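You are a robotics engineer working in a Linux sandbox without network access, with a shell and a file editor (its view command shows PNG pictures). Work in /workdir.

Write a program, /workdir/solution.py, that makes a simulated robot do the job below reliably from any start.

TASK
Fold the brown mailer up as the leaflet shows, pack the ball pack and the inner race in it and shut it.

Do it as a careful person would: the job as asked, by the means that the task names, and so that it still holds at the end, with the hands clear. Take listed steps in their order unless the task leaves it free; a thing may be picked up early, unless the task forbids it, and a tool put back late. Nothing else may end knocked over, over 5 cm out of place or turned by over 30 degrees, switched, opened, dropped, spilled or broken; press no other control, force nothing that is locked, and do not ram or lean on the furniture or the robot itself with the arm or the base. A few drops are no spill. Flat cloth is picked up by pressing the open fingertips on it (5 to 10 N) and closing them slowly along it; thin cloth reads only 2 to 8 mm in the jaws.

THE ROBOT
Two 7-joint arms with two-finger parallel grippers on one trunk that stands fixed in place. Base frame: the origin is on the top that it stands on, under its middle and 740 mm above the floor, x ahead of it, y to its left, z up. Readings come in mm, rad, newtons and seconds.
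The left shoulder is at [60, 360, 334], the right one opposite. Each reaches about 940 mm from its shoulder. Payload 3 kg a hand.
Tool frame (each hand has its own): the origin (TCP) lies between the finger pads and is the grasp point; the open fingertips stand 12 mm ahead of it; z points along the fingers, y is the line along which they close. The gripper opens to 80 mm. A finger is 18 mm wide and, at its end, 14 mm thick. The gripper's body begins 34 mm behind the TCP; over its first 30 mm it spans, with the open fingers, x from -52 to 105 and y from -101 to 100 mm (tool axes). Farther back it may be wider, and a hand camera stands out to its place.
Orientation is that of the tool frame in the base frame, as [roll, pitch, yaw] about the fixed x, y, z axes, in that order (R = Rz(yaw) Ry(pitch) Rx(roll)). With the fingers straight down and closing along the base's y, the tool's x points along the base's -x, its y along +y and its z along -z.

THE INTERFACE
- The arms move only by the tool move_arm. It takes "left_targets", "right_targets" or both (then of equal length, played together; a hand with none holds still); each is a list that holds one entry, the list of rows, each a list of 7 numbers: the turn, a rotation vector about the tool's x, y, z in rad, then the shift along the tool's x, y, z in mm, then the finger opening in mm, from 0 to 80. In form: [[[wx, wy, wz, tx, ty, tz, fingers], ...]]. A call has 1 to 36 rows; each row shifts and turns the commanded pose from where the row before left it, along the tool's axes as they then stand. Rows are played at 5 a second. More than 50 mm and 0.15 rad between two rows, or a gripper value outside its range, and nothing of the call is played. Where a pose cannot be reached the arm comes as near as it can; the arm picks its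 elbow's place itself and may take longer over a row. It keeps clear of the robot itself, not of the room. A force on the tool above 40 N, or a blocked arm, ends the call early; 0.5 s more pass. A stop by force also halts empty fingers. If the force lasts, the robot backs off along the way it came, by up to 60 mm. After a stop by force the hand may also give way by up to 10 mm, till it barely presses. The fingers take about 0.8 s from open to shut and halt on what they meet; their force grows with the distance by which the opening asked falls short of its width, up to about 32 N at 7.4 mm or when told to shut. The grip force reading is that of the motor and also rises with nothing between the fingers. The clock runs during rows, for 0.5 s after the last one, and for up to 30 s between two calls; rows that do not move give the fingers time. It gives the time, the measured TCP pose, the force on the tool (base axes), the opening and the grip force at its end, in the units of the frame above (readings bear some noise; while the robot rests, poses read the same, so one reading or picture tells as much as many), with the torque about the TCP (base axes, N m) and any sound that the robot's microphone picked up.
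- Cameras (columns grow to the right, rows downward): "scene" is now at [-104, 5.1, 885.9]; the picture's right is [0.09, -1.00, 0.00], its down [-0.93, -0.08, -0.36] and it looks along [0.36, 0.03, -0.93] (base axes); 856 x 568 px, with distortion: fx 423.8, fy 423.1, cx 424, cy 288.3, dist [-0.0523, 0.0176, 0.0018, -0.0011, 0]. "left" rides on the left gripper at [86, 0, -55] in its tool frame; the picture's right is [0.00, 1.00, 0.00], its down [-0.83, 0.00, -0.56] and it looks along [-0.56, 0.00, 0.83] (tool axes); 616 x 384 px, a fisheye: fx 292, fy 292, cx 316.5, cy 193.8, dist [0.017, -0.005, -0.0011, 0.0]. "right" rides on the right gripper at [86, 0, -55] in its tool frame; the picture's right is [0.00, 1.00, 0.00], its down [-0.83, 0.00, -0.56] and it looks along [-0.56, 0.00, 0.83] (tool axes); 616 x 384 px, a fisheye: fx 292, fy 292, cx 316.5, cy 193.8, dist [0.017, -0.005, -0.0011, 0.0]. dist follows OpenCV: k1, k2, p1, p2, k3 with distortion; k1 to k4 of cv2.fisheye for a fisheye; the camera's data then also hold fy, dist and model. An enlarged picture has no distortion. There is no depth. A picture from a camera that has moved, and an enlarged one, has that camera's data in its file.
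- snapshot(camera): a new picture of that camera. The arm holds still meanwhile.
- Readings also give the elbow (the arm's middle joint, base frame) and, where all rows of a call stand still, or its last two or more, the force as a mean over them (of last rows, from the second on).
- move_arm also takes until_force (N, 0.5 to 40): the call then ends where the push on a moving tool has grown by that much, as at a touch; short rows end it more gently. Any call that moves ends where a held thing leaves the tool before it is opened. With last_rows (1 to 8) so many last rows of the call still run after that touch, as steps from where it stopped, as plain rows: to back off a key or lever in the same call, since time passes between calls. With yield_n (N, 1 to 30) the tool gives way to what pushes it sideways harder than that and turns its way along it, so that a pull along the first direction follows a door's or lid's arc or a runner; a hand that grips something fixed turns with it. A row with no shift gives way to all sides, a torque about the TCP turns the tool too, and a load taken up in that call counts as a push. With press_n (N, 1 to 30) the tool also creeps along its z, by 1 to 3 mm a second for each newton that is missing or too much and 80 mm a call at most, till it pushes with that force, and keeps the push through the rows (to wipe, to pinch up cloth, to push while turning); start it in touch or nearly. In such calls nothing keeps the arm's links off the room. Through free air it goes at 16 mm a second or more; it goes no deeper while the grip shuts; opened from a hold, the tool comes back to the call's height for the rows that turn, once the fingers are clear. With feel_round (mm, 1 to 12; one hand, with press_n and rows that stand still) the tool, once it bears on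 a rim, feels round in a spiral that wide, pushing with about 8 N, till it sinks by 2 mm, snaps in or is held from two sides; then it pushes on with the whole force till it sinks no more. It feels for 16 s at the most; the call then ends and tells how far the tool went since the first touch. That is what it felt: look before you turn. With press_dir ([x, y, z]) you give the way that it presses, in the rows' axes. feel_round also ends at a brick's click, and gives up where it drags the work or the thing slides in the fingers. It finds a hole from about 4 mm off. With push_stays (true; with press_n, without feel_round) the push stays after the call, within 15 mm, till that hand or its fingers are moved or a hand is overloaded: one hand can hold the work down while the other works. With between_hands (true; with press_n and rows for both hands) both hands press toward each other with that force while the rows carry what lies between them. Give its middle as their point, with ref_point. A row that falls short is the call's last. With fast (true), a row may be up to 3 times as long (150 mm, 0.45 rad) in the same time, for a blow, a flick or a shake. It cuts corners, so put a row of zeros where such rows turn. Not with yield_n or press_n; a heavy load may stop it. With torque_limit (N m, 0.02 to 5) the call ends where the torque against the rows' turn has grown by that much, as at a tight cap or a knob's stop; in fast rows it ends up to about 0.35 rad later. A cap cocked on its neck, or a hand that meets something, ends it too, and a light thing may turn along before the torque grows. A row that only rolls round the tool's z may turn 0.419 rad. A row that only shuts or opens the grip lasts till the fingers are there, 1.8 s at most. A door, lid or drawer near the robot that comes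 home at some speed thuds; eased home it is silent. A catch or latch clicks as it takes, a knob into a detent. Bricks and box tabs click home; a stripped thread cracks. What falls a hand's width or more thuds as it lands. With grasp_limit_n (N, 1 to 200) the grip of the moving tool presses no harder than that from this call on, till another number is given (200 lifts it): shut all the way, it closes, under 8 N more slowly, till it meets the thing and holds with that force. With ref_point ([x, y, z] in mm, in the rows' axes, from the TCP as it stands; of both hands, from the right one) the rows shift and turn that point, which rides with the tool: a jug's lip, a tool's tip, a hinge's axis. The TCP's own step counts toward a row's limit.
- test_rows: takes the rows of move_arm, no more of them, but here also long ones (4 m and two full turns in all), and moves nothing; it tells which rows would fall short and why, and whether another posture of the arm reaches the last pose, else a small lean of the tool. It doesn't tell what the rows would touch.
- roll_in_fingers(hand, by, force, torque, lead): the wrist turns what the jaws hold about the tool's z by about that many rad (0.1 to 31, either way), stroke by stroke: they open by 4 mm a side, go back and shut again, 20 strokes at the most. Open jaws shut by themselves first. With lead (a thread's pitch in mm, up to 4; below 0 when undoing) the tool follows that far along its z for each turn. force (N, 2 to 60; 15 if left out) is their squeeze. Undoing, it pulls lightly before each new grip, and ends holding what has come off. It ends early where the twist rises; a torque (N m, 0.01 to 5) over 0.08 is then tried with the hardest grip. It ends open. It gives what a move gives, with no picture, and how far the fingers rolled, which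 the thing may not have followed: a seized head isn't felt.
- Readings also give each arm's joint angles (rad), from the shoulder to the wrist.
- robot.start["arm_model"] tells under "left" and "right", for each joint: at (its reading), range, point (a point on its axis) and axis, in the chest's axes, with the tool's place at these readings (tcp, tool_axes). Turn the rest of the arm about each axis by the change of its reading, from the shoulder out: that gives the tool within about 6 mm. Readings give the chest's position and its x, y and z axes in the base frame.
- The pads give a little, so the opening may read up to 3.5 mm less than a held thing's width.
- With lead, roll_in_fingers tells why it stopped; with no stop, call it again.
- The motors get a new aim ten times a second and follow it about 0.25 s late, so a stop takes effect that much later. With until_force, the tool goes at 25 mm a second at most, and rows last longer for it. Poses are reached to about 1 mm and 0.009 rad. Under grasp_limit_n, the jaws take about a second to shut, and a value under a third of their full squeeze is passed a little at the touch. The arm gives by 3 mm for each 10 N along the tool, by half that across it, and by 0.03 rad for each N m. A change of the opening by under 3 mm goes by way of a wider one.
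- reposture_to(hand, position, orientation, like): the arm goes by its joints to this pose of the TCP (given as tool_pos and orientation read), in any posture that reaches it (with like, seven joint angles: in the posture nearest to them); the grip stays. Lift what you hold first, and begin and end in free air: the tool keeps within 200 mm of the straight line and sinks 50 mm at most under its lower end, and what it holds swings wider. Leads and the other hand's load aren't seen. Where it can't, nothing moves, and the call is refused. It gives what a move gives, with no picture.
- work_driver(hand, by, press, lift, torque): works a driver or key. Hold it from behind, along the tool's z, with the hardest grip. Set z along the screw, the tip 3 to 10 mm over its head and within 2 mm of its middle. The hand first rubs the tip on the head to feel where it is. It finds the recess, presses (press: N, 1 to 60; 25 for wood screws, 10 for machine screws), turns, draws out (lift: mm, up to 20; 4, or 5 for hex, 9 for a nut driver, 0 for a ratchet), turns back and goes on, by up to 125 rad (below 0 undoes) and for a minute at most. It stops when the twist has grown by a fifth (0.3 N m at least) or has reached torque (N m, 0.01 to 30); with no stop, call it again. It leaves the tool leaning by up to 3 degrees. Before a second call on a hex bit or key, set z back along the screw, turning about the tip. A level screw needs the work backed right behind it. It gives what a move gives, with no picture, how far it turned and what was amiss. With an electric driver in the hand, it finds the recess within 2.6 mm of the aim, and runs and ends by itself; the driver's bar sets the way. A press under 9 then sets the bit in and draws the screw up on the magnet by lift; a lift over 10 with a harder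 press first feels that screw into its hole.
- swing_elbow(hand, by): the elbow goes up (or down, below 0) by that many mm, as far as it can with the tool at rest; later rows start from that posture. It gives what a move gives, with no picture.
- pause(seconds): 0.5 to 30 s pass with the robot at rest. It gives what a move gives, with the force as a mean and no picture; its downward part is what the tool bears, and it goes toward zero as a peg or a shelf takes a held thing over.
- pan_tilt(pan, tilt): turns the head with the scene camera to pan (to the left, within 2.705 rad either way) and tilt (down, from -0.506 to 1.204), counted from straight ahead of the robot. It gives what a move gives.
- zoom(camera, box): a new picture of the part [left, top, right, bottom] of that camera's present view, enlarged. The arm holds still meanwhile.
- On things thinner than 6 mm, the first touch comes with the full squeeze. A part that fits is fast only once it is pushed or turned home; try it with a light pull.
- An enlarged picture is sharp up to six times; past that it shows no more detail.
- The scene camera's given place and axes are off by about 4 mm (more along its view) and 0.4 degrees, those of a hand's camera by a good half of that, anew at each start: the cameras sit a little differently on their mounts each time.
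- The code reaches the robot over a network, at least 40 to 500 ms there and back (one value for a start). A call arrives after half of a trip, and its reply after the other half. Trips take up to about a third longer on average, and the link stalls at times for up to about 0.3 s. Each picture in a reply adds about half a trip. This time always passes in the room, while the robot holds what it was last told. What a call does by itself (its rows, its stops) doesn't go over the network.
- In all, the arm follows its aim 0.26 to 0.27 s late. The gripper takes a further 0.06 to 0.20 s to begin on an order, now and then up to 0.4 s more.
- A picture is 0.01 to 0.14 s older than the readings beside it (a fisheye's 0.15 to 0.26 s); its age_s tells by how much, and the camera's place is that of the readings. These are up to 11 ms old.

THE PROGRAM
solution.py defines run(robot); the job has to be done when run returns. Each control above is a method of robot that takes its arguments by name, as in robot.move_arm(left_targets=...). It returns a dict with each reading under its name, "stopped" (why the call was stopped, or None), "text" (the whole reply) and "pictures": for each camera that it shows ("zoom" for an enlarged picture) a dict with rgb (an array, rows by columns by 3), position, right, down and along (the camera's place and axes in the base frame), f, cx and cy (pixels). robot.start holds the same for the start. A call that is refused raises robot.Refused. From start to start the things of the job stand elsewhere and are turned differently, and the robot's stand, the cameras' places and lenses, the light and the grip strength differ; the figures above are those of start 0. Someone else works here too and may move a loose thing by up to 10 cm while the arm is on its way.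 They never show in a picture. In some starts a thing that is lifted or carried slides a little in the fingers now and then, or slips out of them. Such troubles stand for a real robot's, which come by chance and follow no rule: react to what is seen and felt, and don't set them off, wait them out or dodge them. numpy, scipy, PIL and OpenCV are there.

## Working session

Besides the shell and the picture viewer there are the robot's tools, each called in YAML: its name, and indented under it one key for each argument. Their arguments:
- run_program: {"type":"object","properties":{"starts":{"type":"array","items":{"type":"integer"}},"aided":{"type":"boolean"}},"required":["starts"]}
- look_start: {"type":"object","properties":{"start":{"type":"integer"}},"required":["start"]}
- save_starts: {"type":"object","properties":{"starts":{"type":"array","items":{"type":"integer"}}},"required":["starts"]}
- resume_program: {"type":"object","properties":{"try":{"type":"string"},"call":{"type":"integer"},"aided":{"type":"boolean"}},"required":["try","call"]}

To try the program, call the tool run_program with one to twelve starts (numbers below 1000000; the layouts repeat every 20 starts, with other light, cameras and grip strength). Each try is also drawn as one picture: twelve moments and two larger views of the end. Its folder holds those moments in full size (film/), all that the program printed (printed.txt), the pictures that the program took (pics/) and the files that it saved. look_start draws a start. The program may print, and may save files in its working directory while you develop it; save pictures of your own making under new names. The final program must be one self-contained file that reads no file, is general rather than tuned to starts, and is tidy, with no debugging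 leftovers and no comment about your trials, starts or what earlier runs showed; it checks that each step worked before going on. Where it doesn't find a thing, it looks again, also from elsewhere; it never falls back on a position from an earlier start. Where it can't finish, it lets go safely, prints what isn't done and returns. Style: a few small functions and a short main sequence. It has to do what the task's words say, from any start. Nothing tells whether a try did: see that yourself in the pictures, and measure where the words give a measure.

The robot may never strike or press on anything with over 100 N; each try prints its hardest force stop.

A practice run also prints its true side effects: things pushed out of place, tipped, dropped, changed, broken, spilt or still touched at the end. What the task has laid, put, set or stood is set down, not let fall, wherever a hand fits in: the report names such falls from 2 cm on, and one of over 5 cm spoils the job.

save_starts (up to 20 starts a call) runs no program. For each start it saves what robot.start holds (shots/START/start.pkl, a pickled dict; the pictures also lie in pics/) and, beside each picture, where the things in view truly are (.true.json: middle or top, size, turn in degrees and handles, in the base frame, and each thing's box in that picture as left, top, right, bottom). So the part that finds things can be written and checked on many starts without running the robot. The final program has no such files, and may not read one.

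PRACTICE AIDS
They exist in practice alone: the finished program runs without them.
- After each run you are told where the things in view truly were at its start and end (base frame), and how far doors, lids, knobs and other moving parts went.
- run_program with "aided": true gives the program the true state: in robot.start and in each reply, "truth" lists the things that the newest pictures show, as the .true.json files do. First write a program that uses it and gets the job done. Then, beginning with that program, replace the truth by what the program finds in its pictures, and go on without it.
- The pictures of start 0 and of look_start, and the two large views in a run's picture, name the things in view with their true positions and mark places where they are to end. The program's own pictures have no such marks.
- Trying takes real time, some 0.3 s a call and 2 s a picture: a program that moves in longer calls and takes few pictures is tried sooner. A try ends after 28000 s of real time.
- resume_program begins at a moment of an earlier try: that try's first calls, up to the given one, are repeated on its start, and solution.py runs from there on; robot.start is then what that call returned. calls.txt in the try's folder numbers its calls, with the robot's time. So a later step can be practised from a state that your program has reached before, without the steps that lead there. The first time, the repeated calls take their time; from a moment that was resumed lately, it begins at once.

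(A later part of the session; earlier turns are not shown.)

run_program:
  starts: [120,121,122,123,124,125,126,127,128,129,130,131]

```text
start 120: the program ran to its end; ended at 866 s after 401 calls; force stops 0; side effects: none; picture: runs/064_start120/film.png
truly, at the start (base frame, mm): brown mailer middle [230.0, -18.0, 2.0], turned 71.0 degrees; ball pack middle [259.0, 381.0, 10.0], turned 33.0 degrees; brown mailer inside top [226.0, -16.0, 3.0], turned 71.0 degrees; inner race middle [225.0, -296.0, 10.0], turned 119.0 degrees; brown mailer right inner wall middle [293.0, 169.0, 2.0], turned to 0.0 degrees (shut 90.0, open 0.0); brown mailer right front ear middle [350.0, 63.0, 2.0], turned to -0.0 degrees (shut 90.0, open 0.0); brown mailer right wall top middle [282.0, 136.0, 2.0], turned to 0.0 degrees (shut 90.0, open 0.0); brown mailer right outer wall middle [270.0, 102.0, 2.0], turned to -0.0 degrees (shut 90.0, open 0.0)
truly, at the end (base frame, mm): brown mailer middle [306.0, 29.0, 2.0], turned 26.0 degrees; ball pack middle [285.0, 7.0, 13.0], turned -155.0 degrees; brown mailer inside top [305.0, 33.0, 3.0], turned 26.0 degrees
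truly, parts that move: brown mailer right inner wall turns from 90 (shut) to 0 (open) degrees: 0 at the start, 0 to 110.6 on the way, 98.9 at the end; brown mailer right front ear turns from 90 (shut) to 0 (open) degrees: -0 at the start, -0 to 158.4 on the way, 89.5 at the end; brown mailer right wall top turns from 90 (shut) to 0 (open) degrees: 0 at the start, -0.6 to 98 on the way, 80.4 at the end; brown mailer right outer wall turns from 90 (shut) to 0 (open) degrees: -0 at the start, -0.3 to 90.4 on the way, 89.7 at the end; brown mailer left front ear turns from 90 (shut) to 0 (open) degrees: -0 at the start, -0 to 161.1 on the way, 89.5 at the end; brown mailer front wall turns from 90 (shut) to 0 (open) degrees: 0 at the start, 0 to 108.5 on the way, 89.2 at the end; brown mailer left outer wall turns from 90 (shut) to 0 (open) degrees: -0 at the start, -0 to 90.4 on the way, 89.6 at the end; brown mailer left wall top turns from 90 (shut) to 0 (open) degrees: 0 at the start, -0.2 to 98.3 on the way, 81.5 at the end
pack the ball pack: the ball pack is not under the hand
The mailer is folded, packed and shut.

start 121: the program ran to its end; ended at 793 s after 390 calls; force stops 2, the hardest at 40 N; side effects: none; picture: runs/064_start121/film.png
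truly, at the start (base frame, mm): brown mailer middle [269.0, -26.0, 2.0], turned 76.0 degrees; ball pack middle [263.0, 397.0, 10.0], turned -130.0 degrees; brown mailer inside top [265.0, -25.0, 3.0], turned 76.0 degrees; inner race middle [340.0, -283.0, 10.0], turned -85.0 degrees; brown mailer right front ear middle [381.0, 65.0, 2.0], turned to -0.0 degrees (shut 90.0, open 0.0); brown mailer right inner wall middle [315.0, 165.0, 2.0], turned to 0.0 degrees (shut 90.0, open 0.0); brown mailer right wall top middle [307.0, 131.0, 2.0], turned to 0.0 degrees (shut 90.0, open 0.0); brown mailer left front ear middle [327.0, -159.0, 2.0], turned to -0.0 degrees (shut 90.0, open 0.0); brown mailer front wall middle [355.0, -47.0, 2.0], turned to 0.0 degrees (shut 90.0, open 0.0); brown mailer right outer wall middle [299.0, 96.0, 2.0], turned to -0.0 degrees (shut 90.0, open 0.0)
truly, at the end (base frame, mm): brown mailer middle [307.0, 23.0, 2.0], turned 25.0 degrees; ball pack middle [292.0, -3.0, 13.0], turned 26.0 degrees; brown mailer inside top [305.0, 27.0, 3.0], turned 25.0 degrees; inner race middle [338.0, 21.0, 13.0], turned 32.0 degrees
truly, parts that move: brown mailer right front ear turns from 90 (shut) to 0 (open) degrees: -0 at the start, -0 to 152.5 on the way, 89.5 at the end; brown mailer right inner wall turns from 90 (shut) to 0 (open) degrees: 0 at the start, 0 to 110.7 on the way, 97.8 at the end; brown mailer right wall top turns from 90 (shut) to 0 (open) degrees: 0 at the start, -0.6 to 98 on the way, 81.5 at the end; brown mailer left front ear turns from 90 (shut) to 0 (open) degrees: -0 at the start, -0 to 161.3 on the way, 89.5 at the end; brown mailer front wall turns from 90 (shut) to 0 (open) degrees: 0 at the start, 0 to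 109.2 on the way, 89.2 at the end; brown mailer right outer wall turns from 90 (shut) to 0 (open) degrees: -0 at the start, -0.2 to 90.4 on the way, 89.6 at the end; brown mailer left wall top turns from 90 (shut) to 0 (open) degrees: 0 at the start, -0.2 to 98.1 on the way, 81.7 at the end; brown mailer left outer wall turns from 90 (shut) to 0 (open) degrees: -0 at the start, -0.1 to 90.4 on the way, 89.6 at the end
pack the ball pack: what a hand held has slipped out
The mailer is folded, packed and shut.

start 122: the program ran to its end; ended at 783 s after 362 calls; force stops 0; side effects: none; picture: runs/064_start122/film.png
truly, at the start (base frame, mm): brown mailer middle [220.0, -15.0, 2.0], turned 74.0 degrees; ball pack middle [350.0, 248.0, 10.0], turned -62.0 degrees; brown mailer inside top [216.0, -14.0, 3.0], turned 74.0 degrees; inner race middle [230.0, -305.0, 10.0], turned -42.0 degrees; brown mailer left front ear middle [273.0, -150.0, 2.0], turned to -0.0 degrees (shut 90.0, open 0.0)
truly, at the end (base frame, mm): brown mailer middle [306.0, 23.0, 2.0], turned 26.0 degrees; ball pack middle [290.0, -1.0, 13.0], turned 27.0 degrees; brown mailer inside top [305.0, 27.0, 3.0], turned 26.0 degrees; inner race middle [340.0, 20.0, 13.0], turned 57.0 degrees
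truly, parts that move: brown mailer left front ear turns from 90 (shut) to 0 (open) degrees: -0 at the start, -0 to 160.7 on the way, 89.5 at the end; brown mailer front wall turns from 90 (shut) to 0 (open) degrees: 0 at the start, 0 to 108.8 on the way, 89.2 at the end; brown mailer left outer wall turns from 90 (shut) to 0 (open) degrees: -0 at the start, -0 to 90.4 on the way, 89.6 at the end; brown mailer left wall top turns from 90 (shut) to 0 (open) degrees: 0 at the start, -0.2 to 97.9 on the way, 83.4 at the end; brown mailer left inner wall turns from 90 (shut) to 0 (open) degrees: 0 at the start, 0 to 104.2 on the way, 95.9 at the end; brown mailer left back ear turns from 90 (shut) to 0 (open) degrees: 0 at the start, -69.7 to 157.3 on the way, 89.5 at the end; brown mailer right front ear turns from 90 (shut) to 0 (open) degrees: -0 at the start, -0 to 156.8 on the way, 89.5 at the end; brown mailer back wall turns from 90 (shut) to 0 (open) degrees: -0 at the start, -0.2 to 160.1 on the way, 90.4 at the end
The mailer is folded, packed and shut.

start 123: the program ran to its end; ended at 827 s after 361 calls; force stops 0; side effects: none; picture: runs/064_start123/film.png
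truly, at the start (base frame, mm): brown mailer middle [206.0, 7.0, 2.0], turned 107.0 degrees; ball pack middle [224.0, 314.0, 10.0], turned 16.0 degrees; brown mailer inside top [202.0, 5.0, 3.0], turned 107.0 degrees; inner race middle [174.0, -260.0, 10.0], turned -65.0 degrees; brown mailer left front ear middle [324.0, -77.0, 2.0], turned to -0.0 degrees (shut 90.0, open 0.0)
truly, at the end (base frame, mm): brown mailer middle [310.0, 23.0, 2.0], turned 25.0 degrees; ball pack middle [291.0, -2.0, 13.0], turned 114.0 degrees; brown mailer inside top [308.0, 27.0, 3.0], turned 25.0 degrees; inner race middle [340.0, 23.0, 13.0], turned 40.0 degrees
truly, parts that move: brown mailer left front ear turns from 90 (shut) to 0 (open) degrees: -0 at the start, -0 to 162 on the way, 89.5 at the end; brown mailer left inner wall turns from 90 (shut) to 0 (open) degrees: 0 at the start, 0 to 111.3 on the way, 97.3 at the end; brown mailer left wall top turns from 90 (shut) to 0 (open) degrees: 0 at the start, -0.1 to 98 on the way, 82 at the end; brown mailer left outer wall turns from 90 (shut) to 0 (open) degrees: -0 at the start, -0 to 90.4 on the way, 89.6 at the end; brown mailer left back ear turns from 90 (shut) to 0 (open) degrees: 0 at the start, -73.2 to 153.1 on the way, 89.5 at the end; brown mailer front wall turns from 90 (shut) to 0 (open) degrees: 0 at the start, 0 to 108.2 on the way, 89.2 at the end; brown mailer left lid wing turns from 90 (shut) to 0 (open) degrees: 0 at the start, 0 to 169.3 on the way, 95 at the end; brown mailer back wall turns from 90 (shut) to 0 (open) degrees: -0 at the start, -0 to 161 on the way, 91.2 at the end
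The mailer is folded, packed and shut.

start 124: the program ran to its end; ended at 891 s after 399 calls; force stops 0; side effects: none; picture: runs/064_start124/film.png
truly, at the start (base frame, mm): brown mailer middle [226.0, -12.0, 2.0], turned 105.0 degrees; ball pack middle [299.0, 316.0, 10.0], turned -109.0 degrees; brown mailer inside top [222.0, -13.0, 3.0], turned 105.0 degrees; inner race middle [210.0, -295.0, 10.0], turned 20.0 degrees; brown mailer right front ear middle [280.0, 122.0, 2.0], turned to -0.0 degrees (shut 90.0, open 0.0); brown mailer left front ear middle [341.0, -100.0, 2.0], turned to -0.0 degrees (shut 90.0, open 0.0); brown mailer front wall middle [311.0, 12.0, 2.0], turned to 0.0 degrees (shut 90.0, open 0.0); brown mailer left inner wall middle [278.0, -202.0, 2.0], turned to 0.0 degrees (shut 90.0, open 0.0)
truly, at the end (base frame, mm): brown mailer middle [284.0, 23.0, 2.0], turned 25.0 degrees; ball pack middle [264.0, 6.0, 13.0], turned 26.0 degrees; brown mailer inside top [283.0, 26.0, 3.0], turned 25.0 degrees; inner race middle [315.0, 21.0, 13.0], turned 113.0 degrees
truly, parts that move: brown mailer right front ear turns from 90 (shut) to 0 (open) degrees: -0 at the start, -0 to 158.7 on the way, 89.5 at the end; brown mailer left front ear turns from 90 (shut) to 0 (open) degrees: -0 at the start, -0 to 158 on the way, 89.5 at the end; brown mailer front wall turns from 90 (shut) to 0 (open) degrees: 0 at the start, 0 to 108.1 on the way, 89.2 at the end; brown mailer left inner wall turns from 90 (shut) to 0 (open) degrees: 0 at the start, 0 to 111.4 on the way, 92.7 at the end; brown mailer left wall top turns from 90 (shut) to 0 (open) degrees: 0 at the start, 0 to 98 on the way, 86.7 at the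 end; brown mailer left outer wall turns from 90 (shut) to 0 (open) degrees: -0 at the start, -0 to 90.4 on the way, 89.6 at the end; brown mailer left back ear turns from 90 (shut) to 0 (open) degrees: 0 at the start, -70.2 to 156.1 on the way, 89.5 at the end; brown mailer back wall turns from 90 (shut) to 0 (open) degrees: -0 at the start, -0 to 160.3 on the way, 90.9 at the end
pack the ball pack: what a hand held has slipped out
The mailer is folded, packed and shut.

start 125: the program ran to its end; ended at 845 s after 347 calls; force stops 1, the hardest at 40 N; side effects: none; picture: runs/064_start125/film.png
truly, at the start (base frame, mm): brown mailer middle [198.0, -24.0, 2.0], turned 118.0 degrees; ball pack middle [225.0, 319.0, 10.0], turned 93.0 degrees; brown mailer inside top [195.0, -26.0, 3.0], turned 118.0 degrees; inner race middle [224.0, -289.0, 10.0], turned 145.0 degrees; brown mailer left inner wall middle [292.0, -198.0, 2.0], turned to 0.0 degrees (shut 90.0, open 0.0); brown mailer left front ear middle [330.0, -84.0, 2.0], turned to -0.0 degrees (shut 90.0, open 0.0); brown mailer left wall top middle [275.0, -167.0, 2.0], turned to 0.0 degrees (shut 90.0, open 0.0)
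truly, at the end (base frame, mm): brown mailer middle [282.0, 23.0, 2.0], turned 27.0 degrees; ball pack middle [261.0, 3.0, 13.0], turned -153.0 degrees; brown mailer inside top [281.0, 26.0, 3.0], turned 27.0 degrees
truly, parts that move: brown mailer left inner wall turns from 90 (shut) to 0 (open) degrees: 0 at the start, 0 to 111.1 on the way, 97 at the end; brown mailer left front ear turns from 90 (shut) to 0 (open) degrees: -0 at the start, -0 to 158.4 on the way, 89.5 at the end; brown mailer left wall top turns from 90 (shut) to 0 (open) degrees: 0 at the start, -0.1 to 98.1 on the way, 82.3 at the end; brown mailer left outer wall turns from 90 (shut) to 0 (open) degrees: -0 at the start, -0.3 to 90.4 on the way, 89.6 at the end; brown mailer left back ear turns from 90 (shut) to 0 (open) degrees: 0 at the start, -69.7 to 153.4 on the way, 89.5 at the end; brown mailer front wall turns from 90 (shut) to 0 (open) degrees: 0 at the start, 0 to 109.2 on the way, 89.2 at the end; brown mailer left lid wing turns from 90 (shut) to 0 (open) degrees: 0 at the start, 0 to 168.9 on the way, 90.1 at the end; brown mailer back wall turns from 90 (shut) to 0 (open) degrees: -0 at the start, -0.2 to 160.6 on the way, 90.7 at the end
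The mailer is folded, packed and shut.

start 126: the program ran to its end; ended at 817 s after 343 calls; force stops 0; side effects: none; picture: runs/064_start126/film.png
truly, at the start (base frame, mm): brown mailer middle [247.0, 30.0, 2.0], turned 111.0 degrees; ball pack middle [303.0, 393.0, 10.0], turned -104.0 degrees; brown mailer inside top [243.0, 29.0, 3.0], turned 111.0 degrees; inner race middle [257.0, -361.0, 10.0], turned -69.0 degrees; brown mailer right front ear middle [288.0, 169.0, 2.0], turned to -0.0 degrees (shut 90.0, open 0.0); brown mailer left front ear middle [370.0, -46.0, 2.0], turned to -0.0 degrees (shut 90.0, open 0.0); brown mailer left inner wall middle [317.0, -154.0, 2.0], turned to 0.0 degrees (shut 90.0, open 0.0); brown mailer front wall middle [330.0, 62.0, 2.0], turned to 0.0 degrees (shut 90.0, open 0.0); brown mailer left wall top middle [304.0, -121.0, 2.0], turned to 0.0 degrees (shut 90.0, open 0.0)
truly, at the end (base frame, mm): brown mailer middle [309.0, 27.0, 2.0], turned 27.0 degrees; ball pack middle [286.0, 10.0, 13.0], turned 23.0 degrees; brown mailer inside top [307.0, 31.0, 3.0], turned 27.0 degrees; inner race middle [339.0, 25.0, 13.0], turned 63.0 degrees
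truly, parts that move: brown mailer right front ear turns from 90 (shut) to 0 (open) degrees: -0 at the start, -0 to 158.4 on the way, 89.5 at the end; brown mailer left front ear turns from 90 (shut) to 0 (open) degrees: -0 at the start, -0 to 156.3 on the way, 89.5 at the end; brown mailer left inner wall turns from 90 (shut) to 0 (open) degrees: 0 at the start, 0 to 111.2 on the way, 98.9 at the end; brown mailer front wall turns from 90 (shut) to 0 (open) degrees: 0 at the start, 0 to 106.3 on the way, 89.2 at the end; brown mailer left wall top turns from 90 (shut) to 0 (open) degrees: 0 at the start, -0.2 to 97.9 on the way, 80.4 at the end; brown mailer left outer wall turns from 90 (shut) to 0 (open) degrees: -0 at the start, -0.1 to 90.4 on the way, 89.7 at the end; brown mailer left back ear turns from 90 (shut) to 0 (open) degrees: 0 at the start, -70.7 to 153.5 on the way, 89.5 at the end; brown mailer left lid wing turns from 90 (shut) to 0 (open) degrees: 0 at the start, 0 to 171.1 on the way, 90.6 at the end
The mailer is folded, packed and shut.

start 127: the program ran to its end; ended at 809 s after 352 calls; force stops 0; side effects: none; picture: runs/064_start127/film.png
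truly, at the start (base frame, mm): brown mailer middle [190.0, -7.0, 2.0], turned 113.0 degrees; ball pack middle [231.0, 354.0, 10.0], turned -44.0 degrees; brown mailer inside top [186.0, -8.0, 3.0], turned 113.0 degrees; inner race middle [334.0, -313.0, 10.0], turned -21.0 degrees; brown mailer left front ear middle [315.0, -79.0, 2.0], turned to -0.0 degrees (shut 90.0, open 0.0); brown mailer left inner wall middle [266.0, -189.0, 2.0], turned to 0.0 degrees (shut 90.0, open 0.0); brown mailer left wall top middle [253.0, -156.0, 2.0], turned to 0.0 degrees (shut 90.0, open 0.0); brown mailer left outer wall middle [239.0, -123.0, 2.0], turned to -0.0 degrees (shut 90.0, open 0.0)
truly, at the end (base frame, mm): brown mailer middle [307.0, 22.0, 2.0], turned 25.0 degrees; ball pack middle [290.0, 1.0, 13.0], turned 115.0 degrees; brown mailer inside top [306.0, 26.0, 3.0], turned 25.0 degrees
truly, parts that move: brown mailer left front ear turns from 90 (shut) to 0 (open) degrees: -0 at the start, -0 to 158.3 on the way, 89.5 at the end; brown mailer left inner wall turns from 90 (shut) to 0 (open) degrees: 0 at the start, 0 to 99 on the way, 97 at the end; brown mailer left wall top turns from 90 (shut) to 0 (open) degrees: 0 at the start, -0.2 to 98.7 on the way, 82.3 at the end; brown mailer left outer wall turns from 90 (shut) to 0 (open) degrees: -0 at the start, -0 to 90.4 on the way, 89.6 at the end; brown mailer left back ear turns from 90 (shut) to 0 (open) degrees: 0 at the start, -73.6 to 152.2 on the way, 89.5 at the end; brown mailer front wall turns from 90 (shut) to 0 (open) degrees: 0 at the start, 0 to 107.8 on the way, 89.2 at the end; brown mailer left lid wing turns from 90 (shut) to 0 (open) degrees: 0 at the start, -1.3 to 167.6 on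 the way, 89.1 at the end; brown mailer back wall turns from 90 (shut) to 0 (open) degrees: -0 at the start, -0 to 161.4 on the way, 90.8 at the end
The mailer is folded, packed and shut.

start 128: the program ran to its end; ended at 768 s after 346 calls; force stops 1, the hardest at 40 N; side effects: none; picture: runs/064_start128/film.png
truly, at the start (base frame, mm): brown mailer middle [188.0, 30.0, 2.0], turned 62.0 degrees; ball pack middle [277.0, 322.0, 10.0], turned 111.0 degrees; brown mailer inside top [184.0, 32.0, 3.0], turned 62.0 degrees; inner race middle [209.0, -305.0, 10.0], turned -118.0 degrees; brown mailer right inner wall middle [280.0, 204.0, 2.0], turned to 0.0 degrees (shut 90.0, open 0.0); brown mailer right front ear middle [319.0, 91.0, 2.0], turned to -0.0 degrees (shut 90.0, open 0.0); brown mailer right wall top middle [264.0, 173.0, 2.0], turned to 0.0 degrees (shut 90.0, open 0.0); brown mailer right outer wall middle [247.0, 142.0, 2.0], turned to -0.0 degrees (shut 90.0, open 0.0)
truly, at the end (base frame, mm): brown mailer middle [307.0, 23.0, 2.0], turned 25.0 degrees; ball pack middle [287.0, 2.0, 13.0], turned -154.0 degrees; brown mailer inside top [306.0, 27.0, 3.0], turned 25.0 degrees
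truly, parts that move: brown mailer right inner wall turns from 90 (shut) to 0 (open) degrees: 0 at the start, 0 to 106.5 on the way, 97.4 at the end; brown mailer right front ear turns from 90 (shut) to 0 (open) degrees: -0 at the start, -0 to 157.4 on the way, 89.5 at the end; brown mailer right wall top turns from 90 (shut) to 0 (open) degrees: 0 at the start, -0.5 to 98 on the way, 81.9 at the end; brown mailer right outer wall turns from 90 (shut) to 0 (open) degrees: -0 at the start, -0.4 to 90.4 on the way, 89.6 at the end; brown mailer left front ear turns from 90 (shut) to 0 (open) degrees: -0 at the start, -0 to 155 on the way, 89.5 at the end; brown mailer front wall turns from 90 (shut) to 0 (open) degrees: 0 at the start, 0 to 108.1 on the way, 89.2 at the end; brown mailer left outer wall turns from 90 (shut) to 0 (open) degrees: -0 at the start, -0 to 90.4 on the way, 89.6 at the end; brown mailer left wall top turns from 90 (shut) to 0 (open) degrees: 0 at the start, -0.1 to 98 on the way, 81.1 at the end
The mailer is folded, packed and shut.

start 129: the program ran to its end; ended at 893 s after 359 calls; force stops 0; side effects: none; picture: runs/064_start129/film.png
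truly, at the start (base frame, mm): brown mailer middle [245.0, -39.0, 2.0], turned 103.0 degrees; ball pack middle [217.0, 333.0, 10.0], turned -98.0 degrees; brown mailer inside top [242.0, -40.0, 3.0], turned 103.0 degrees; inner race middle [203.0, -343.0, 10.0], turned -4.0 degrees; brown mailer right front ear middle [305.0, 93.0, 2.0], turned to -0.0 degrees (shut 90.0, open 0.0); brown mailer left front ear middle [357.0, -131.0, 2.0], turned to -0.0 degrees (shut 90.0, open 0.0); brown mailer left inner wall middle [290.0, -231.0, 2.0], turned to 0.0 degrees (shut 90.0, open 0.0); brown mailer front wall middle [332.0, -19.0, 2.0], turned to 0.0 degrees (shut 90.0, open 0.0); brown mailer left wall top middle [282.0, -196.0, 2.0], turned to 0.0 degrees (shut 90.0, open 0.0); brown mailer left outer wall middle [274.0, -162.0, 2.0], turned to -0.0 degrees (shut 90.0, open 0.0)
truly, at the end (base frame, mm): brown mailer middle [309.0, 28.0, 2.0], turned 26.0 degrees; ball pack middle [290.0, 4.0, 13.0], turned 26.0 degrees; brown mailer inside top [307.0, 32.0, 3.0], turned 26.0 degrees
truly, parts that move: brown mailer right front ear turns from 90 (shut) to 0 (open) degrees: -0 at the start, -0 to 156 on the way, 89.5 at the end; brown mailer left front ear turns from 90 (shut) to 0 (open) degrees: -0 at the start, -0 to 155.9 on the way, 89.5 at the end; brown mailer left inner wall turns from 90 (shut) to 0 (open) degrees: 0 at the start, 0 to 98.9 on the way, 94.5 at the end; brown mailer front wall turns from 90 (shut) to 0 (open) degrees: 0 at the start, 0 to 108.5 on the way, 89.2 at the end; brown mailer left wall top turns from 90 (shut) to 0 (open) degrees: 0 at the start, -0.1 to 98 on the way, 84.8 at the end; brown mailer left outer wall turns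 from 90 (shut) to 0 (open) degrees: -0 at the start, -0 to 90.4 on the way, 89.6 at the end; brown mailer left back ear turns from 90 (shut) to 0 (open) degrees: 0 at the start, -71.6 to 161.2 on the way, 89.5 at the end; brown mailer back wall turns from 90 (shut) to 0 (open) degrees: -0 at the start, -0.1 to 160.5 on the way, 90.9 at the end
The mailer is folded, packed and shut.

start 130: the program ran to its end; ended at 801 s after 363 calls; force stops 0; side effects: none; picture: runs/064_start130/film.png
truly, at the start (base frame, mm): brown mailer middle [232.0, 9.0, 2.0], turned 88.0 degrees; ball pack middle [139.0, 246.0, 10.0], turned -54.0 degrees; brown mailer inside top [228.0, 9.0, 3.0], turned 88.0 degrees; inner race middle [69.0, -221.0, 10.0], turned -97.0 degrees; brown mailer left front ear middle [316.0, -108.0, 2.0], turned to -0.0 degrees (shut 90.0, open 0.0); brown mailer left inner wall middle [226.0, -188.0, 2.0], turned to 0.0 degrees (shut 90.0, open 0.0); brown mailer left wall top middle [227.0, -153.0, 2.0], turned to 0.0 degrees (shut 90.0, open 0.0); brown mailer left outer wall middle [228.0, -117.0, 2.0], turned to -0.0 degrees (shut 90.0, open 0.0); brown mailer front wall middle [320.0, 7.0, 2.0], turned to 0.0 degrees (shut 90.0, open 0.0); brown mailer right front ear middle [323.0, 122.0, 2.0], turned to -0.0 degrees (shut 90.0, open 0.0)
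truly, at the end (base frame, mm): brown mailer middle [307.0, 28.0, 2.0], turned 27.0 degrees; ball pack middle [288.0, 3.0, 13.0], turned 116.0 degrees; brown mailer inside top [305.0, 32.0, 3.0], turned 27.0 degrees; inner race middle [338.0, 27.0, 13.0], turned -35.0 degrees
truly, parts that move: brown mailer left front ear turns from 90 (shut) to 0 (open) degrees: -0 at the start, -0 to 157.5 on the way, 89.5 at the end; brown mailer left inner wall turns from 90 (shut) to 0 (open) degrees: 0 at the start, 0 to 109 on the way, 97.4 at the end; brown mailer left wall top turns from 90 (shut) to 0 (open) degrees: 0 at the start, -0.2 to 98.1 on the way, 81.9 at the end; brown mailer left outer wall turns from 90 (shut) to 0 (open) degrees: -0 at the start, -0 to 90.4 on the way, 89.6 at the end; brown mailer front wall turns from 90 (shut) to 0 (open) degrees: 0 at the start, 0 to 108.1 on the way, 89.2 at the end; brown mailer right front ear turns from 90 (shut) to 0 (open) degrees: -0 at the start, -0 to 159.1 on the way, 89.5 at the end; brown mailer left back ear turns from 90 (shut) to 0 (open) degrees: 0 at the start, -68.6 to 161.4 on the way, 89.5 at the end; brown mailer back wall turns from 90 (shut) to 0 (open) degrees: -0 at the start, -0.2 to 160.1 on the way, 91 at the end
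The mailer is folded, packed and shut.

start 131: the program ran to its end; ended at 776 s after 348 calls; force stops 0; side effects: none; picture: runs/064_start131/film.png
truly, at the start (base frame, mm): brown mailer middle [220.0, 6.0, 2.0], turned 57.0 degrees; ball pack middle [324.0, 324.0, 10.0], turned -73.0 degrees; brown mailer inside top [217.0, 8.0, 3.0], turned 57.0 degrees; inner race middle [231.0, -346.0, 10.0], turned 41.0 degrees
truly, at the end (base frame, mm): brown mailer middle [309.0, 27.0, 2.0], turned 24.0 degrees; ball pack middle [291.0, 2.0, 13.0], turned 26.0 degrees; brown mailer inside top [307.0, 31.0, 3.0], turned 24.0 degrees
truly, parts that move: brown mailer left front ear turns from 90 (shut) to 0 (open) degrees: -0 at the start, -0 to 155.2 on the way, 89.5 at the end; brown mailer front wall turns from 90 (shut) to 0 (open) degrees: 0 at the start, 0 to 109.9 on the way, 89.2 at the end; brown mailer left outer wall turns from 90 (shut) to 0 (open) degrees: -0 at the start, -0 to 90.4 on the way, 89.6 at the end; brown mailer left wall top turns from 90 (shut) to 0 (open) degrees: 0 at the start, -0.1 to 98.1 on the way, 80.6 at the end; brown mailer left inner wall turns from 90 (shut) to 0 (open) degrees: 0 at the start, 0 to 108.9 on the way, 98.7 at the end; brown mailer right front ear turns from 90 (shut) to 0 (open) degrees: -0 at the start, -0 to 156.6 on the way, 89.5 at the end; brown mailer left back ear turns from 90 (shut) to 0 (open) degrees: 0 at the start, -72.2 to 164.6 on the way, 89.5 at the end; brown mailer right outer wall turns from 90 (shut) to 0 (open) degrees: -0 at the start, -0.4 to 90.4 on the way, 89.6 at the end
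The mailer is folded, packed and shut.
```

```bash
cd /workdir/dev; ls ../runs/064_start120/pics | grep png | tail -14; sed -n 420,800p ../solution.py
```

```text
361_left.png
370_zoom.png
371_zoom.png
374_right.png
376_zoom.png
397_zoom.png
398_zoom.png
420_zoom.png
421_zoom.png
431_zoom.png
432_zoom.png
442_zoom.png
443_zoom.png
454_zoom.png


def moved(place, v):
    return Place(*place.at[:2] + v[:2], place.heading + v[2])


def remounted(picture, v):
    """The picture with its camera shifted (mm) and turned (degrees) along its own axes."""
    axes = np.transpose([picture[a] for a in ("right", "down", "along")])
    right, down, along = (axes @ rot(v[3:], 1)).T
    return {**picture, "position": picture["position"] + axes @ v[:3], "right": right, "down": down, "along": along}


def square(place, span, cell, z=0):
    return place.at + grid(*[np.arange(-span, span + 1, cell)] * 2, z)


def search(picture, marks, solids_at, near, turns, span, cell):
    """The place on the table, within span of near, where a thing covers the marks best."""
    points = square(near, span, cell)
    seen, found = top_view(picture, marks, points), []
    for turn in turns:
        shape = top_view(picture, silhouette(picture, solids_at(near.turned(turn))) / 255, points)
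        _, score, _, spot = cv2.minMaxLoc(cv2.filter2D(seen, -1, shape, borderType=cv2.BORDER_CONSTANT))
        found.append((score * (1 - abs(turn) / 2000), *points[spot[::-1]][:2], near.heading + turn))
    return Place(*max(found)[1:])


def find_card(picture, folds, box):
    """How many brown pixels the card covers, the share of its rim that agrees, its place and its folds, with the springy ones measured."""
    def state(v):
        return moved(box, v), {**folds, **{name: folds[name] + by for name, by in zip(free, v[3:])}}

    marks, free = brown(picture), [name for name in SPRINGY if name in folds]
    for turns in range(-180, 180, 12), range(-15, 16, 3):
        box = search(picture, marks, lambda place: card_solids(place, folds), box, turns, 390, 6)
    v, share = match_rims([marks], lambda v: [(picture, card_solids(*state(v)))], [30, 30, 15] + [SPRINGY[name] for name in free])
    return np.sum(marks * silhouette(picture, card_solids(*state(v)))) / 255, share, *state(v)


def calibrate(scene, hand_pictures, box):
    """How the scene camera and the hand's camera sit on their mounts, from pictures of the flat blank."""
    def views(v):
        solids = card_solids(moved(box, v), {})
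        return [(remounted(scene, v[3:9]), solids)] + [(remounted(picture, v[9:]), solids) for picture in hand_pictures]

    v, _ = match_rims([brown(picture) for picture in (scene, *hand_pictures)], views, [30, 30, 15] + 2 * [3, 3, 4, 0.3, 0.3, 0.3])
    return v[3:9], v[9:]


def find_edge(pictures):
    """The x of the table's front edge, where the brightness steps along a straight line."""
    points, steps = grid(np.arange(330, 480), np.arange(-400, 400, 3)), 0
    for picture in pictures:
        light = top_view(picture, np.log(balanced(picture).mean(2) + 0.1), points)
        clear = cv2.erode(np.uint8(top_view(picture, brown(picture), points) < 0), np.ones((5, 5)))
        steps += (np.clip(np.gradient(light, axis=0), -0.08, 0.08) * clear).sum(1)
    return points[np.argmax(np.convolve(steps, np.ones(3), "same")), 0, 0]


def open_table(points):
    """Which points lie on the table, clear of the mast and of the arms' feet."""
    x, y, _ = np.moveaxis(points, -1, 0)
    return (x > -30) & (x < 450) & (abs(y) < 515) & (np.hypot(x, y) > 90) & (np.hypot(x - 45, abs(y) - 360) > 125)


def lens_field(picture):
    """The pixels that are well inside a fisheye's round field."""
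    rows, columns = np.indices(picture["rgb"].shape[:2])
    return np.hypot(columns - picture["cx"], rows - picture["cy"]) < (picture["f"] if picture.get("model") == "fisheye" else np.inf)


def find_race(picture, near, span):
    """How clearly a dark hole in a grey ring shows within span of near, and its place."""
    points = square(near, span, 1.5, 20)
    light = top_view(picture, np.log(balanced(picture).mean(2) + 0.1), points)
    tinted = top_view(picture, abs(warmth(picture)) > 0.15, points)
    x, y = np.mgrid[-21:22:1.5, -21:22:1.5]
    radius, sector = np.hypot(x, y), np.floor(np.arctan2(y, x) / np.pi * 4) % 8

    def mean(image, part):
        return cv2.filter2D(image, -1, part / part.sum(), borderType=cv2.BORDER_CONSTANT)

    ring = np.min([mean(light - tinted, (abs(radius - 15) < 4) & (sector == k)) for k in range(8)], 0)
    hole = np.max([mean(light, (radius < 7.5) & (sector // 2 == k)) for k in range(4)], 0)
    in_view = mean(top_view(picture, lens_field(picture), points), radius < 21) > 0.99
    _, score, _, spot = cv2.minMaxLoc((ring - hole) * in_view * open_table(points))
    return score, Place(*points[spot[::-1]][:2], 0)


def find_pack(picture, near, span):
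    """How clearly the blue carton with its white label shows within span of near, and its place."""
    def solids(place):
        return [place.at + slab(mirrored([(-27, 19), (27, 19)]), 0, 19) @ place.axes.T]

    blue, points = np.clip((-warmth(picture) - 0.2) / 0.08, -1, 1), square(near, span, 3, 15)
    _, area, _, spot = cv2.minMaxLoc(cv2.blur(top_view(picture, blue > 0, points), (15, 15)) * open_table(points))
    pack = Place(*points[spot[::-1]][:2], 0)
    if area < 0.2:
        return 0, pack
    around = silhouette(picture, [square(pack, 48, 96, 15).reshape(-1, 3)]) > 0
    white = np.minimum(balanced(picture).min(2) - 1.7, -brown(picture)).clip(-1, 0.3)
    marks = np.where(around, np.maximum(blue, white), -1)
    pack = search(picture, marks, solids, pack, range(-90, 90, 15), 60, 2)
    v, share = match_rims([marks], lambda v: [(picture, solids(moved(pack, v)))], [10, 10, 15])
    return share, moved(pack, v)


RACE, PACK = "inner race", "ball pack"
FINDERS = {RACE: find_race, PACK: find_pack}
OUTLOOKS = [(LEFT, 350, 310, 340), (RIGHT, 350, -310, 340), (RIGHT, 280, -40, 430), (LEFT, 330, 170, 400), (RIGHT, 330, -170, 400)]


class Eyes:
    """Keeps what has been seen: how the cameras sit, the card's place and folds, the items' places and which half of the box is free."""

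    def __init__(self, arms):
        self.arms, self.robot, self.mounts, self.overview = arms, arms.robot, {}, None
        self.box, self.folds, self.seen = Place(250, 0, 180), {}, {}
        self.items, self.missed, self.free_side = {}, False, RIGHT

    def corrected(self, camera, picture):
        return remounted(picture, self.mounts.get(camera, np.zeros(6)))

    def scene(self):
        corners = project(self.overview, grid((40 if self.folds else -60, 700), (-330, 330)).reshape(-1, 3))
        corners = np.clip(corners, 0, self.overview["rgb"].shape[1::-1]).astype(int)
        reply = self.robot.zoom(camera="scene", box=[*corners.min(0).tolist(), *corners.max(0).tolist()])
        return self.corrected("scene", reply["pictures"]["zoom"])

    def from_hand(self, hand):
        self.robot.pause(seconds=0.5)
        return self.corrected(NAME[hand], self.robot.snapshot(camera=NAME[hand])["pictures"][NAME[hand]])

    def from_above(self, hand, x, y, z, azimuth=0):
        axes = lean(azimuth, 36)
        self.arms.prepare(hand, (vec(x, y, z) - axes @ vec(86, 0, -55), axes))
        return self.from_hand(hand)

    def views(self, near, by_hand=False):
        """The scene camera's picture, then pictures that the hands take, the nearest first."""
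        if not by_hand:
            yield self.scene()
        for hand, *where in sorted(OUTLOOKS, key=lambda outlook: np.hypot(*(outlook[1:3] - near[:2]))):
            picture = self.from_above(hand, *where)
            self.arms.rest(hand)
            yield picture

    def survey(self):
        """Finds the flat blank, and by it how the cameras sit; then the table's edge."""
        self.robot.pan_tilt(pan=0, tilt=1.15)
        self.overview, self.mounts = self.robot.snapshot(camera="scene")["pictures"]["scene"], {}
        blank, scene = self.card(), self.scene()
        closer = [self.from_above(RIGHT, *where) for where in ((320, -200, 340), (300, 70, 340), (320, 0, 360, 180))]
        self.arms.rest(RIGHT)
        self.mounts["scene"], self.mounts["right"] = calibrate(scene, closer, blank)
        self.arms.edge = find_edge([self.corrected("scene", scene)] + [self.corrected("right", picture) for picture in closer])

    def card(self, *changes, side=0):
        """The card's place. Of the changes to its folds, the one that it shows is kept. With side, a hand looks from there."""
        choices = [{**self.folds, **change} for change in changes or [{}]]
        for picture in self.views(self.box.point(0, 300 * side, 0), by_hand=side != 0):
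            _, share, box, seen = max((find_card(picture, folds, self.box) for folds in choices), key=lambda fit: fit[0])
            if share > 0.65:
                self.box, self.seen = box, seen
                self.folds = min(choices, key=lambda folds: sum(abs(folds.get(name, 0) - seen[name]) for name in seen))
                return box
        raise Failed("the mailer is not to be seen")

    def item(self, name):
        """An item's place. After a hand has missed it, the hands look for it."""
        middle, by_hand, self.missed = Place(200, 0, 0), self.missed, False
        for picture in self.views(self.items.get(name, middle).at, by_hand):
            score, place = FINDERS[name](picture, middle, 540)
            if score > 0.75:
                self.items[name] = place
                return place
        raise Failed(f"the {name} is not to be seen")

    def item_below(self, hand, name):
        """The item's place as the hand over it sees it."""
        score, place = FINDERS[name](self.from_hand(hand), self.items[name], 60)
        self.missed = score < 0.33 or np.linalg.norm(place.at - self.items[name].at) > 20
        if self.missed:
            raise Failed(f"the {name} is not under the hand")
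        self.items[name] = place
        return place


# ---- Handling the card and the items ----

FRONT, SIDE, HEIGHT, LID = 56.5, 93.0, 66.5, 110.5  # half depth, half width and height of the box, depth of its lid


def nudge(arms, box, side, degrees):
    """Pushes one side flap of the flat blank forward by its back edge, so that the blank swings about its other side."""
    hand, blank = -side, box.turned(180)
    edge, pivot = vec(-53.5, 178 * side, 0), vec(-68, -99 * side, 0)
    start = blank.point(edge - 18 * X)
    axes = lean(hand * np.interp(abs(start[1]), [100, 180], [0, 25]), 40)
    tip = fingertip(axes, -Z) - 2.1 * Z
    start = start - tip
    arms.prepare(hand, (start + vec(170, 0, 130), axes), (start, axes), (start + 200 * X, axes))
    arms.go(hand, (start + 30 * Z, axes, 0), (start + 3 * Z, axes), (start + 3 * Z, axes))
    sag = (arms.aim[hand][0] - arms.pose(hand)[0]) * Z
    way = [blank.point(pivot + rot(Z, -side * a) @ (edge - 5 * X - pivot)) - tip for a in np.linspace(0, degrees, 2 + int(degrees / 3))]
    arms.go(hand, (start + sag + Z, axes), *[(p + sag, axes) for p in (start, *way)], step=9, jolts=5)
    across = max(side * arms.aim[hand][0][1], 0)
    arms.go(hand, arms.shifted(hand, -6, 0, 12), arms.shifted(hand, 60, 0.7 * across * hand, 190))
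    arms.rest(hand)


def hold_down(arms, hand, box, point, axes, force, opening=60):
    """Bears on the card with both fingertips."""
    p, axes = box.pose(point, axes)
    p = p - fingertip(axes, -Z)
    arms.prepare(hand, (p + 130 * Z, axes), (p, axes))
    arms.go(hand, (p + 100 * Z, axes, opening), (p + 5 * Z, axes))
    arms.touch_down(hand, 9)
    arms.press(hand, force)


def lift_off(arms, hand):
    arms.holding.discard(hand)
    arms.go(hand, arms.shifted(hand, 0, 0, 12), arms.shifted(hand, 0, 0, 115))


def raise_front_wall(arms, box):
    """One hand holds the blank down; the other gets under the wall where it juts out over the table's edge and swings it over."""
    def behind(angle):
        axes = lean(33 * hand + 0.7 * blank.heading, np.interp(angle, [30, 108], [85, 60]))
        swing = blank.axes @ rot(Y, -angle)
        spot = blank.point(FRONT, 79 * hand, 1.5) + swing @ vec(55, 0, -1.5)
        return spot - fingertip(axes, swing @ vec(-0.2, 0, 1)), axes

    blank = box.turned(180)
    hand = max(NAME, key=lambda h: blank.point(110, 76 * h, 0)[0])
    hold_down(arms, -hand, blank, (-10, 40 * hand, 3), lean(10 * hand, -10), 24)
    p, axes = behind(0)
    arms.prepare(hand, (p + vec(60, 40 * hand, 130), axes), *map(behind, range(0, 109, 27)))
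    arms.go(hand, (p + vec(45, 30 * hand, -10), axes, 0), (p - 8 * Z, axes))
    arms.go(hand, *map(behind, range(0, 109, 4)))
    p, axes = behind(48)
    arms.go(hand, *map(behind, range(100, 40, -8)), (p + vec(50, 30 * hand, 20), axes))
    lift_off(arms, -hand)
    arms.go(hand, arms.shifted(hand, 0, 0, 110))
    arms.rest(hand, -hand)


def places(box, goals):
    """Places in small steps from the box's through the goals."""
    way = [box]
    for goal in goals:
        last, turn = way[-1], (goal.heading - way[-1].heading + 180) % 360 - 180
        count = 1 + int(max(abs(turn) / 4, np.linalg.norm(goal.at - last.at) / 10))
        way += [Place(*(last.at + k * (goal.at - last.at))[:2], last.heading + k * turn) for k in np.arange(1, count + 1) / count]
    return way


def way_out(box, hand, axes):
    """From just over the walls up and forward, clear of the open lid."""
    p = box.point(-55, -60 * hand * box.axes[0, 0], 265)
    return [(p, axes), (p + vec(115, 0, 55), axes)]


def grip_front_wall(arms, eyes, hand, offset, tilt, *goals):
    """Grips the front wall, offset from its middle, in a posture that suits the goals. A leaning wall comes upright in the fingers."""
    slant = np.clip(88 - eyes.seen["front"], 0, 35)
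    height = 39 if tilt < 0 and "back" in eyes.folds else 16 + 23 * np.cos(np.radians(slant))
    box = eyes.box.shifted((4.5 - height) * np.tan(np.radians(slant)))
    way = [place.pose((-FRONT, offset * hand, height), lean(-90 * hand, tilt)) for place in places(box, goals)]
    (p, axes), (last, last_axes) = way[0], way[-1]
    clear = p - 0.35 * slant * box.axes[:, 0]
    before, after = [(clear + 150 * Z, axes)], [(last + 85 * Z, last_axes)]
    if "back" in eyes.folds:
        overhang = 4 * np.clip(eyes.seen["back"] - 89, 0, 10)  # of the lid's top
        before, after = way_out(eyes.box.shifted(-overhang), hand, axes)[::-1], after + way_out(goals[-1], hand, last_axes)
    arms.prepare(hand, *before, (clear + 80 * Z, axes), *way[::2], *after)
    arms.go(hand, *before, (clear + 80 * Z, axes, 56), (clear + 10 * Z, axes), (p, axes), (p, axes))
    with suppress(Failed):
        arms.go(hand, *[(p + k * slant / 40 * Z, axes, 0) for k in range(4)], jolts=0)
    if not 1 < arms.fingers(hand, 0) < 6:
        raise Failed("the front wall is not in the fingers")
    arms.go(hand, (vec(*p[:2], arms.pose(hand)[0][2] - 1), axes))
    arms.holding.add(hand)
    eyes.box = box


def slide(arms, eyes, hand, *goals):
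    """Takes the gripped box through the goals."""
    p, axes = eyes.box.local(arms.aim[hand][0]), eyes.box.axes.T @ arms.aim[hand][1]
    arms.go(hand, *[place.pose(p + Z, axes) for place in places(eyes.box, goals)], goals[-1].pose(p, axes))
    eyes.box = goals[-1]


def let_go(arms, hand):
    arms.holding.discard(hand)
    p, axes = arms.pose(hand)
    arms.go(hand, *[(p + Z, axes, 70)] * 6)


def leave_at(arms, eyes, hand, *goals):
    slide(arms, eyes, hand, *goals)
    let_go(arms, hand)
    arms.go(hand, arms.shifted(hand, 0, 0, 85), *way_out(eyes.box, hand, arms.aim[hand][1]) * ("back" in eyes.folds))
    arms.rest(hand)


def move_box(arms, eyes, hand, offset, tilt, *goals):
    grip_front_wall(arms, eyes, hand, offset, tilt, *goals)
    leave_at(arms, eyes, hand, *goals)


def raise_back_wall(arms, box):
    """The right hand holds the blank down; the left swings the lid up and presses the back wall right over, so that it stays upright."""
    def behind(angle, radius=135, y=118):
        swing, axes = rot(Y, -angle), lean(np.interp(angle, [80, 126], [70, 20]), np.interp(angle, [80, 126, 150], [85, 48, 30]))
        spot = vec(FRONT, y, 1.5) + swing @ vec(radius, 0, -1.5)
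        return box.pose(spot - fingertip(axes, swing @ Z), axes)

    hold_down(arms, RIGHT, box, (-24, 10, 3), lean(14, 0), 18)
    over = [*map(behind, range(30, 131, 4)), behind(130, 120, 60), behind(128, 57, 15)]
    p, axes = behind(0)
    arms.prepare(LEFT, (p + vec(50, 30, 140), axes), behind(0), *over[::5], over[-1])
    arms.go(LEFT, (p + vec(30, 40, -18), axes, 0), (p - 18 * Z, axes))
    arms.go(LEFT, *map(behind, range(0, 89, 4)), *map(behind, range(84, 29, -6)))
    lift_off(arms, RIGHT)
    hold_down(arms, RIGHT, box, (0, -198, 3), lean(90, 0), 26, 72)
    arms.go(LEFT, *over, step=12)
    for deepest in 167, 173:
        flat = [behind(angle, 57 - (angle - 130) / 15, 15) for angle in np.linspace(130, deepest, 28)]
        arms.go(LEFT, *flat, *flat[-1:] * 8)
        arms.go(LEFT, behind(140, 57, 15), behind(128, 57, 15), step=2)
    arms.go(LEFT, *over[:9:-1], step=12)
    arms.go(LEFT, arms.shifted(LEFT, 30, 15, 0), arms.shifted(LEFT, 60, 15, 110))
    lift_off(arms, RIGHT)
    arms.rest(LEFT, RIGHT)


def fold_flap(arms, hand, box, end, crease, height, roll, gap):
    """Sweeps an ear or a wing round, then pinches it back on its panel so that it stays in. end: 1 at the back, -1 at the front."""
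    def at(inward, y, opening=0, roll=0):
        """Puts the middle of the fingertips there, counted from the crease."""
        axes = rot(Y, -roll) @ lean(90 * hand, 70)
        return (*box.pose(vec(end * (FRONT - inward), (crease + y) * hand, height) - 12 * axes[:, 2], axes), opening)

    arms.go(hand, at(-56, 100), at(-60, 70), at(-60, 20))
    arms.go(hand, at(-35, 25), at(0, 40), at(33, 37), at(36, 20), at(35, 8), step=9)
    arms.go(hand, at(22, 14, 28, roll), at(3, 14, 66, roll), at(3, 14, 66, roll), at(3, -14.5, 66, roll), step=9)
    arms.go(hand, *[at(3, -14.5, opening, roll) for opening in (55, 44, 33, 24, gap, gap, gap)])
    arms.go(hand, at(3, -14.5, 30, roll), at(3, -14.5, 50, roll), at(3, 30, 50, roll), at(3, 100, 0, roll), step=20)


def fold_ears(arms, hand, box):
    arms.prepare(hand, *[box.pose((x, y * hand, z), lean(90 * hand, 70)) for x, y, z in ((-70, 215, 150), (-55, 85, 43), (115, 120, 43))])
    fold_flap(arms, hand, box, -1, 89.5, 38, 0, 10.5)
    fold_flap(arms, hand, box, 1, 89.5, 38, 15, 13)
    arms.go(hand, arms.shifted(hand, 0, 0, 90))


def fold_wing(arms, hand, box):
    arms.prepare(hand, *[box.pose((x, y * hand, z), lean(90 * hand, 70)) for x, y, z in ((105, 215, 190), (115, 115, 126), (20, 80, 126))])
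    fold_flap(arms, hand, box, 1, 82.5, 122, 0, 5)
    arms.go(hand, arms.shifted(hand, 0, 0, 70))


def right_back_wall(arms, hand, box):
    """Pushes the back wall upright, so that its ear does not hold the side wall's top up."""
    axes = lean(72 * hand, 70)
    spots = (100, 215, 150), (100, 180, 40), (72, 78, 40), (FRONT - 2, 78, 40)
    way = [box.pose(vec(x, y * hand, z) - fingertip(axes, -X), axes) for x, y, z in spots]
    arms.prepare(hand, *way)
    arms.go(hand, (*way[1], 0), way[2])
    arms.go(hand, *way[3:] * 3, way[2], step=2)
    arms.go(hand, *way[1::-1])


def straddle(hand, box, y, z, tilt=0, opening=80):
    """The pose over a side wall that puts the middle of the inner fingertip at y, z."""
    axes = rot(X, -hand * tilt) @ DOWN
    return (*box.pose(vec(-6, y * hand, z) - axes @ vec(0, -(7 + opening / 2) * hand, 12), axes), opening)
```

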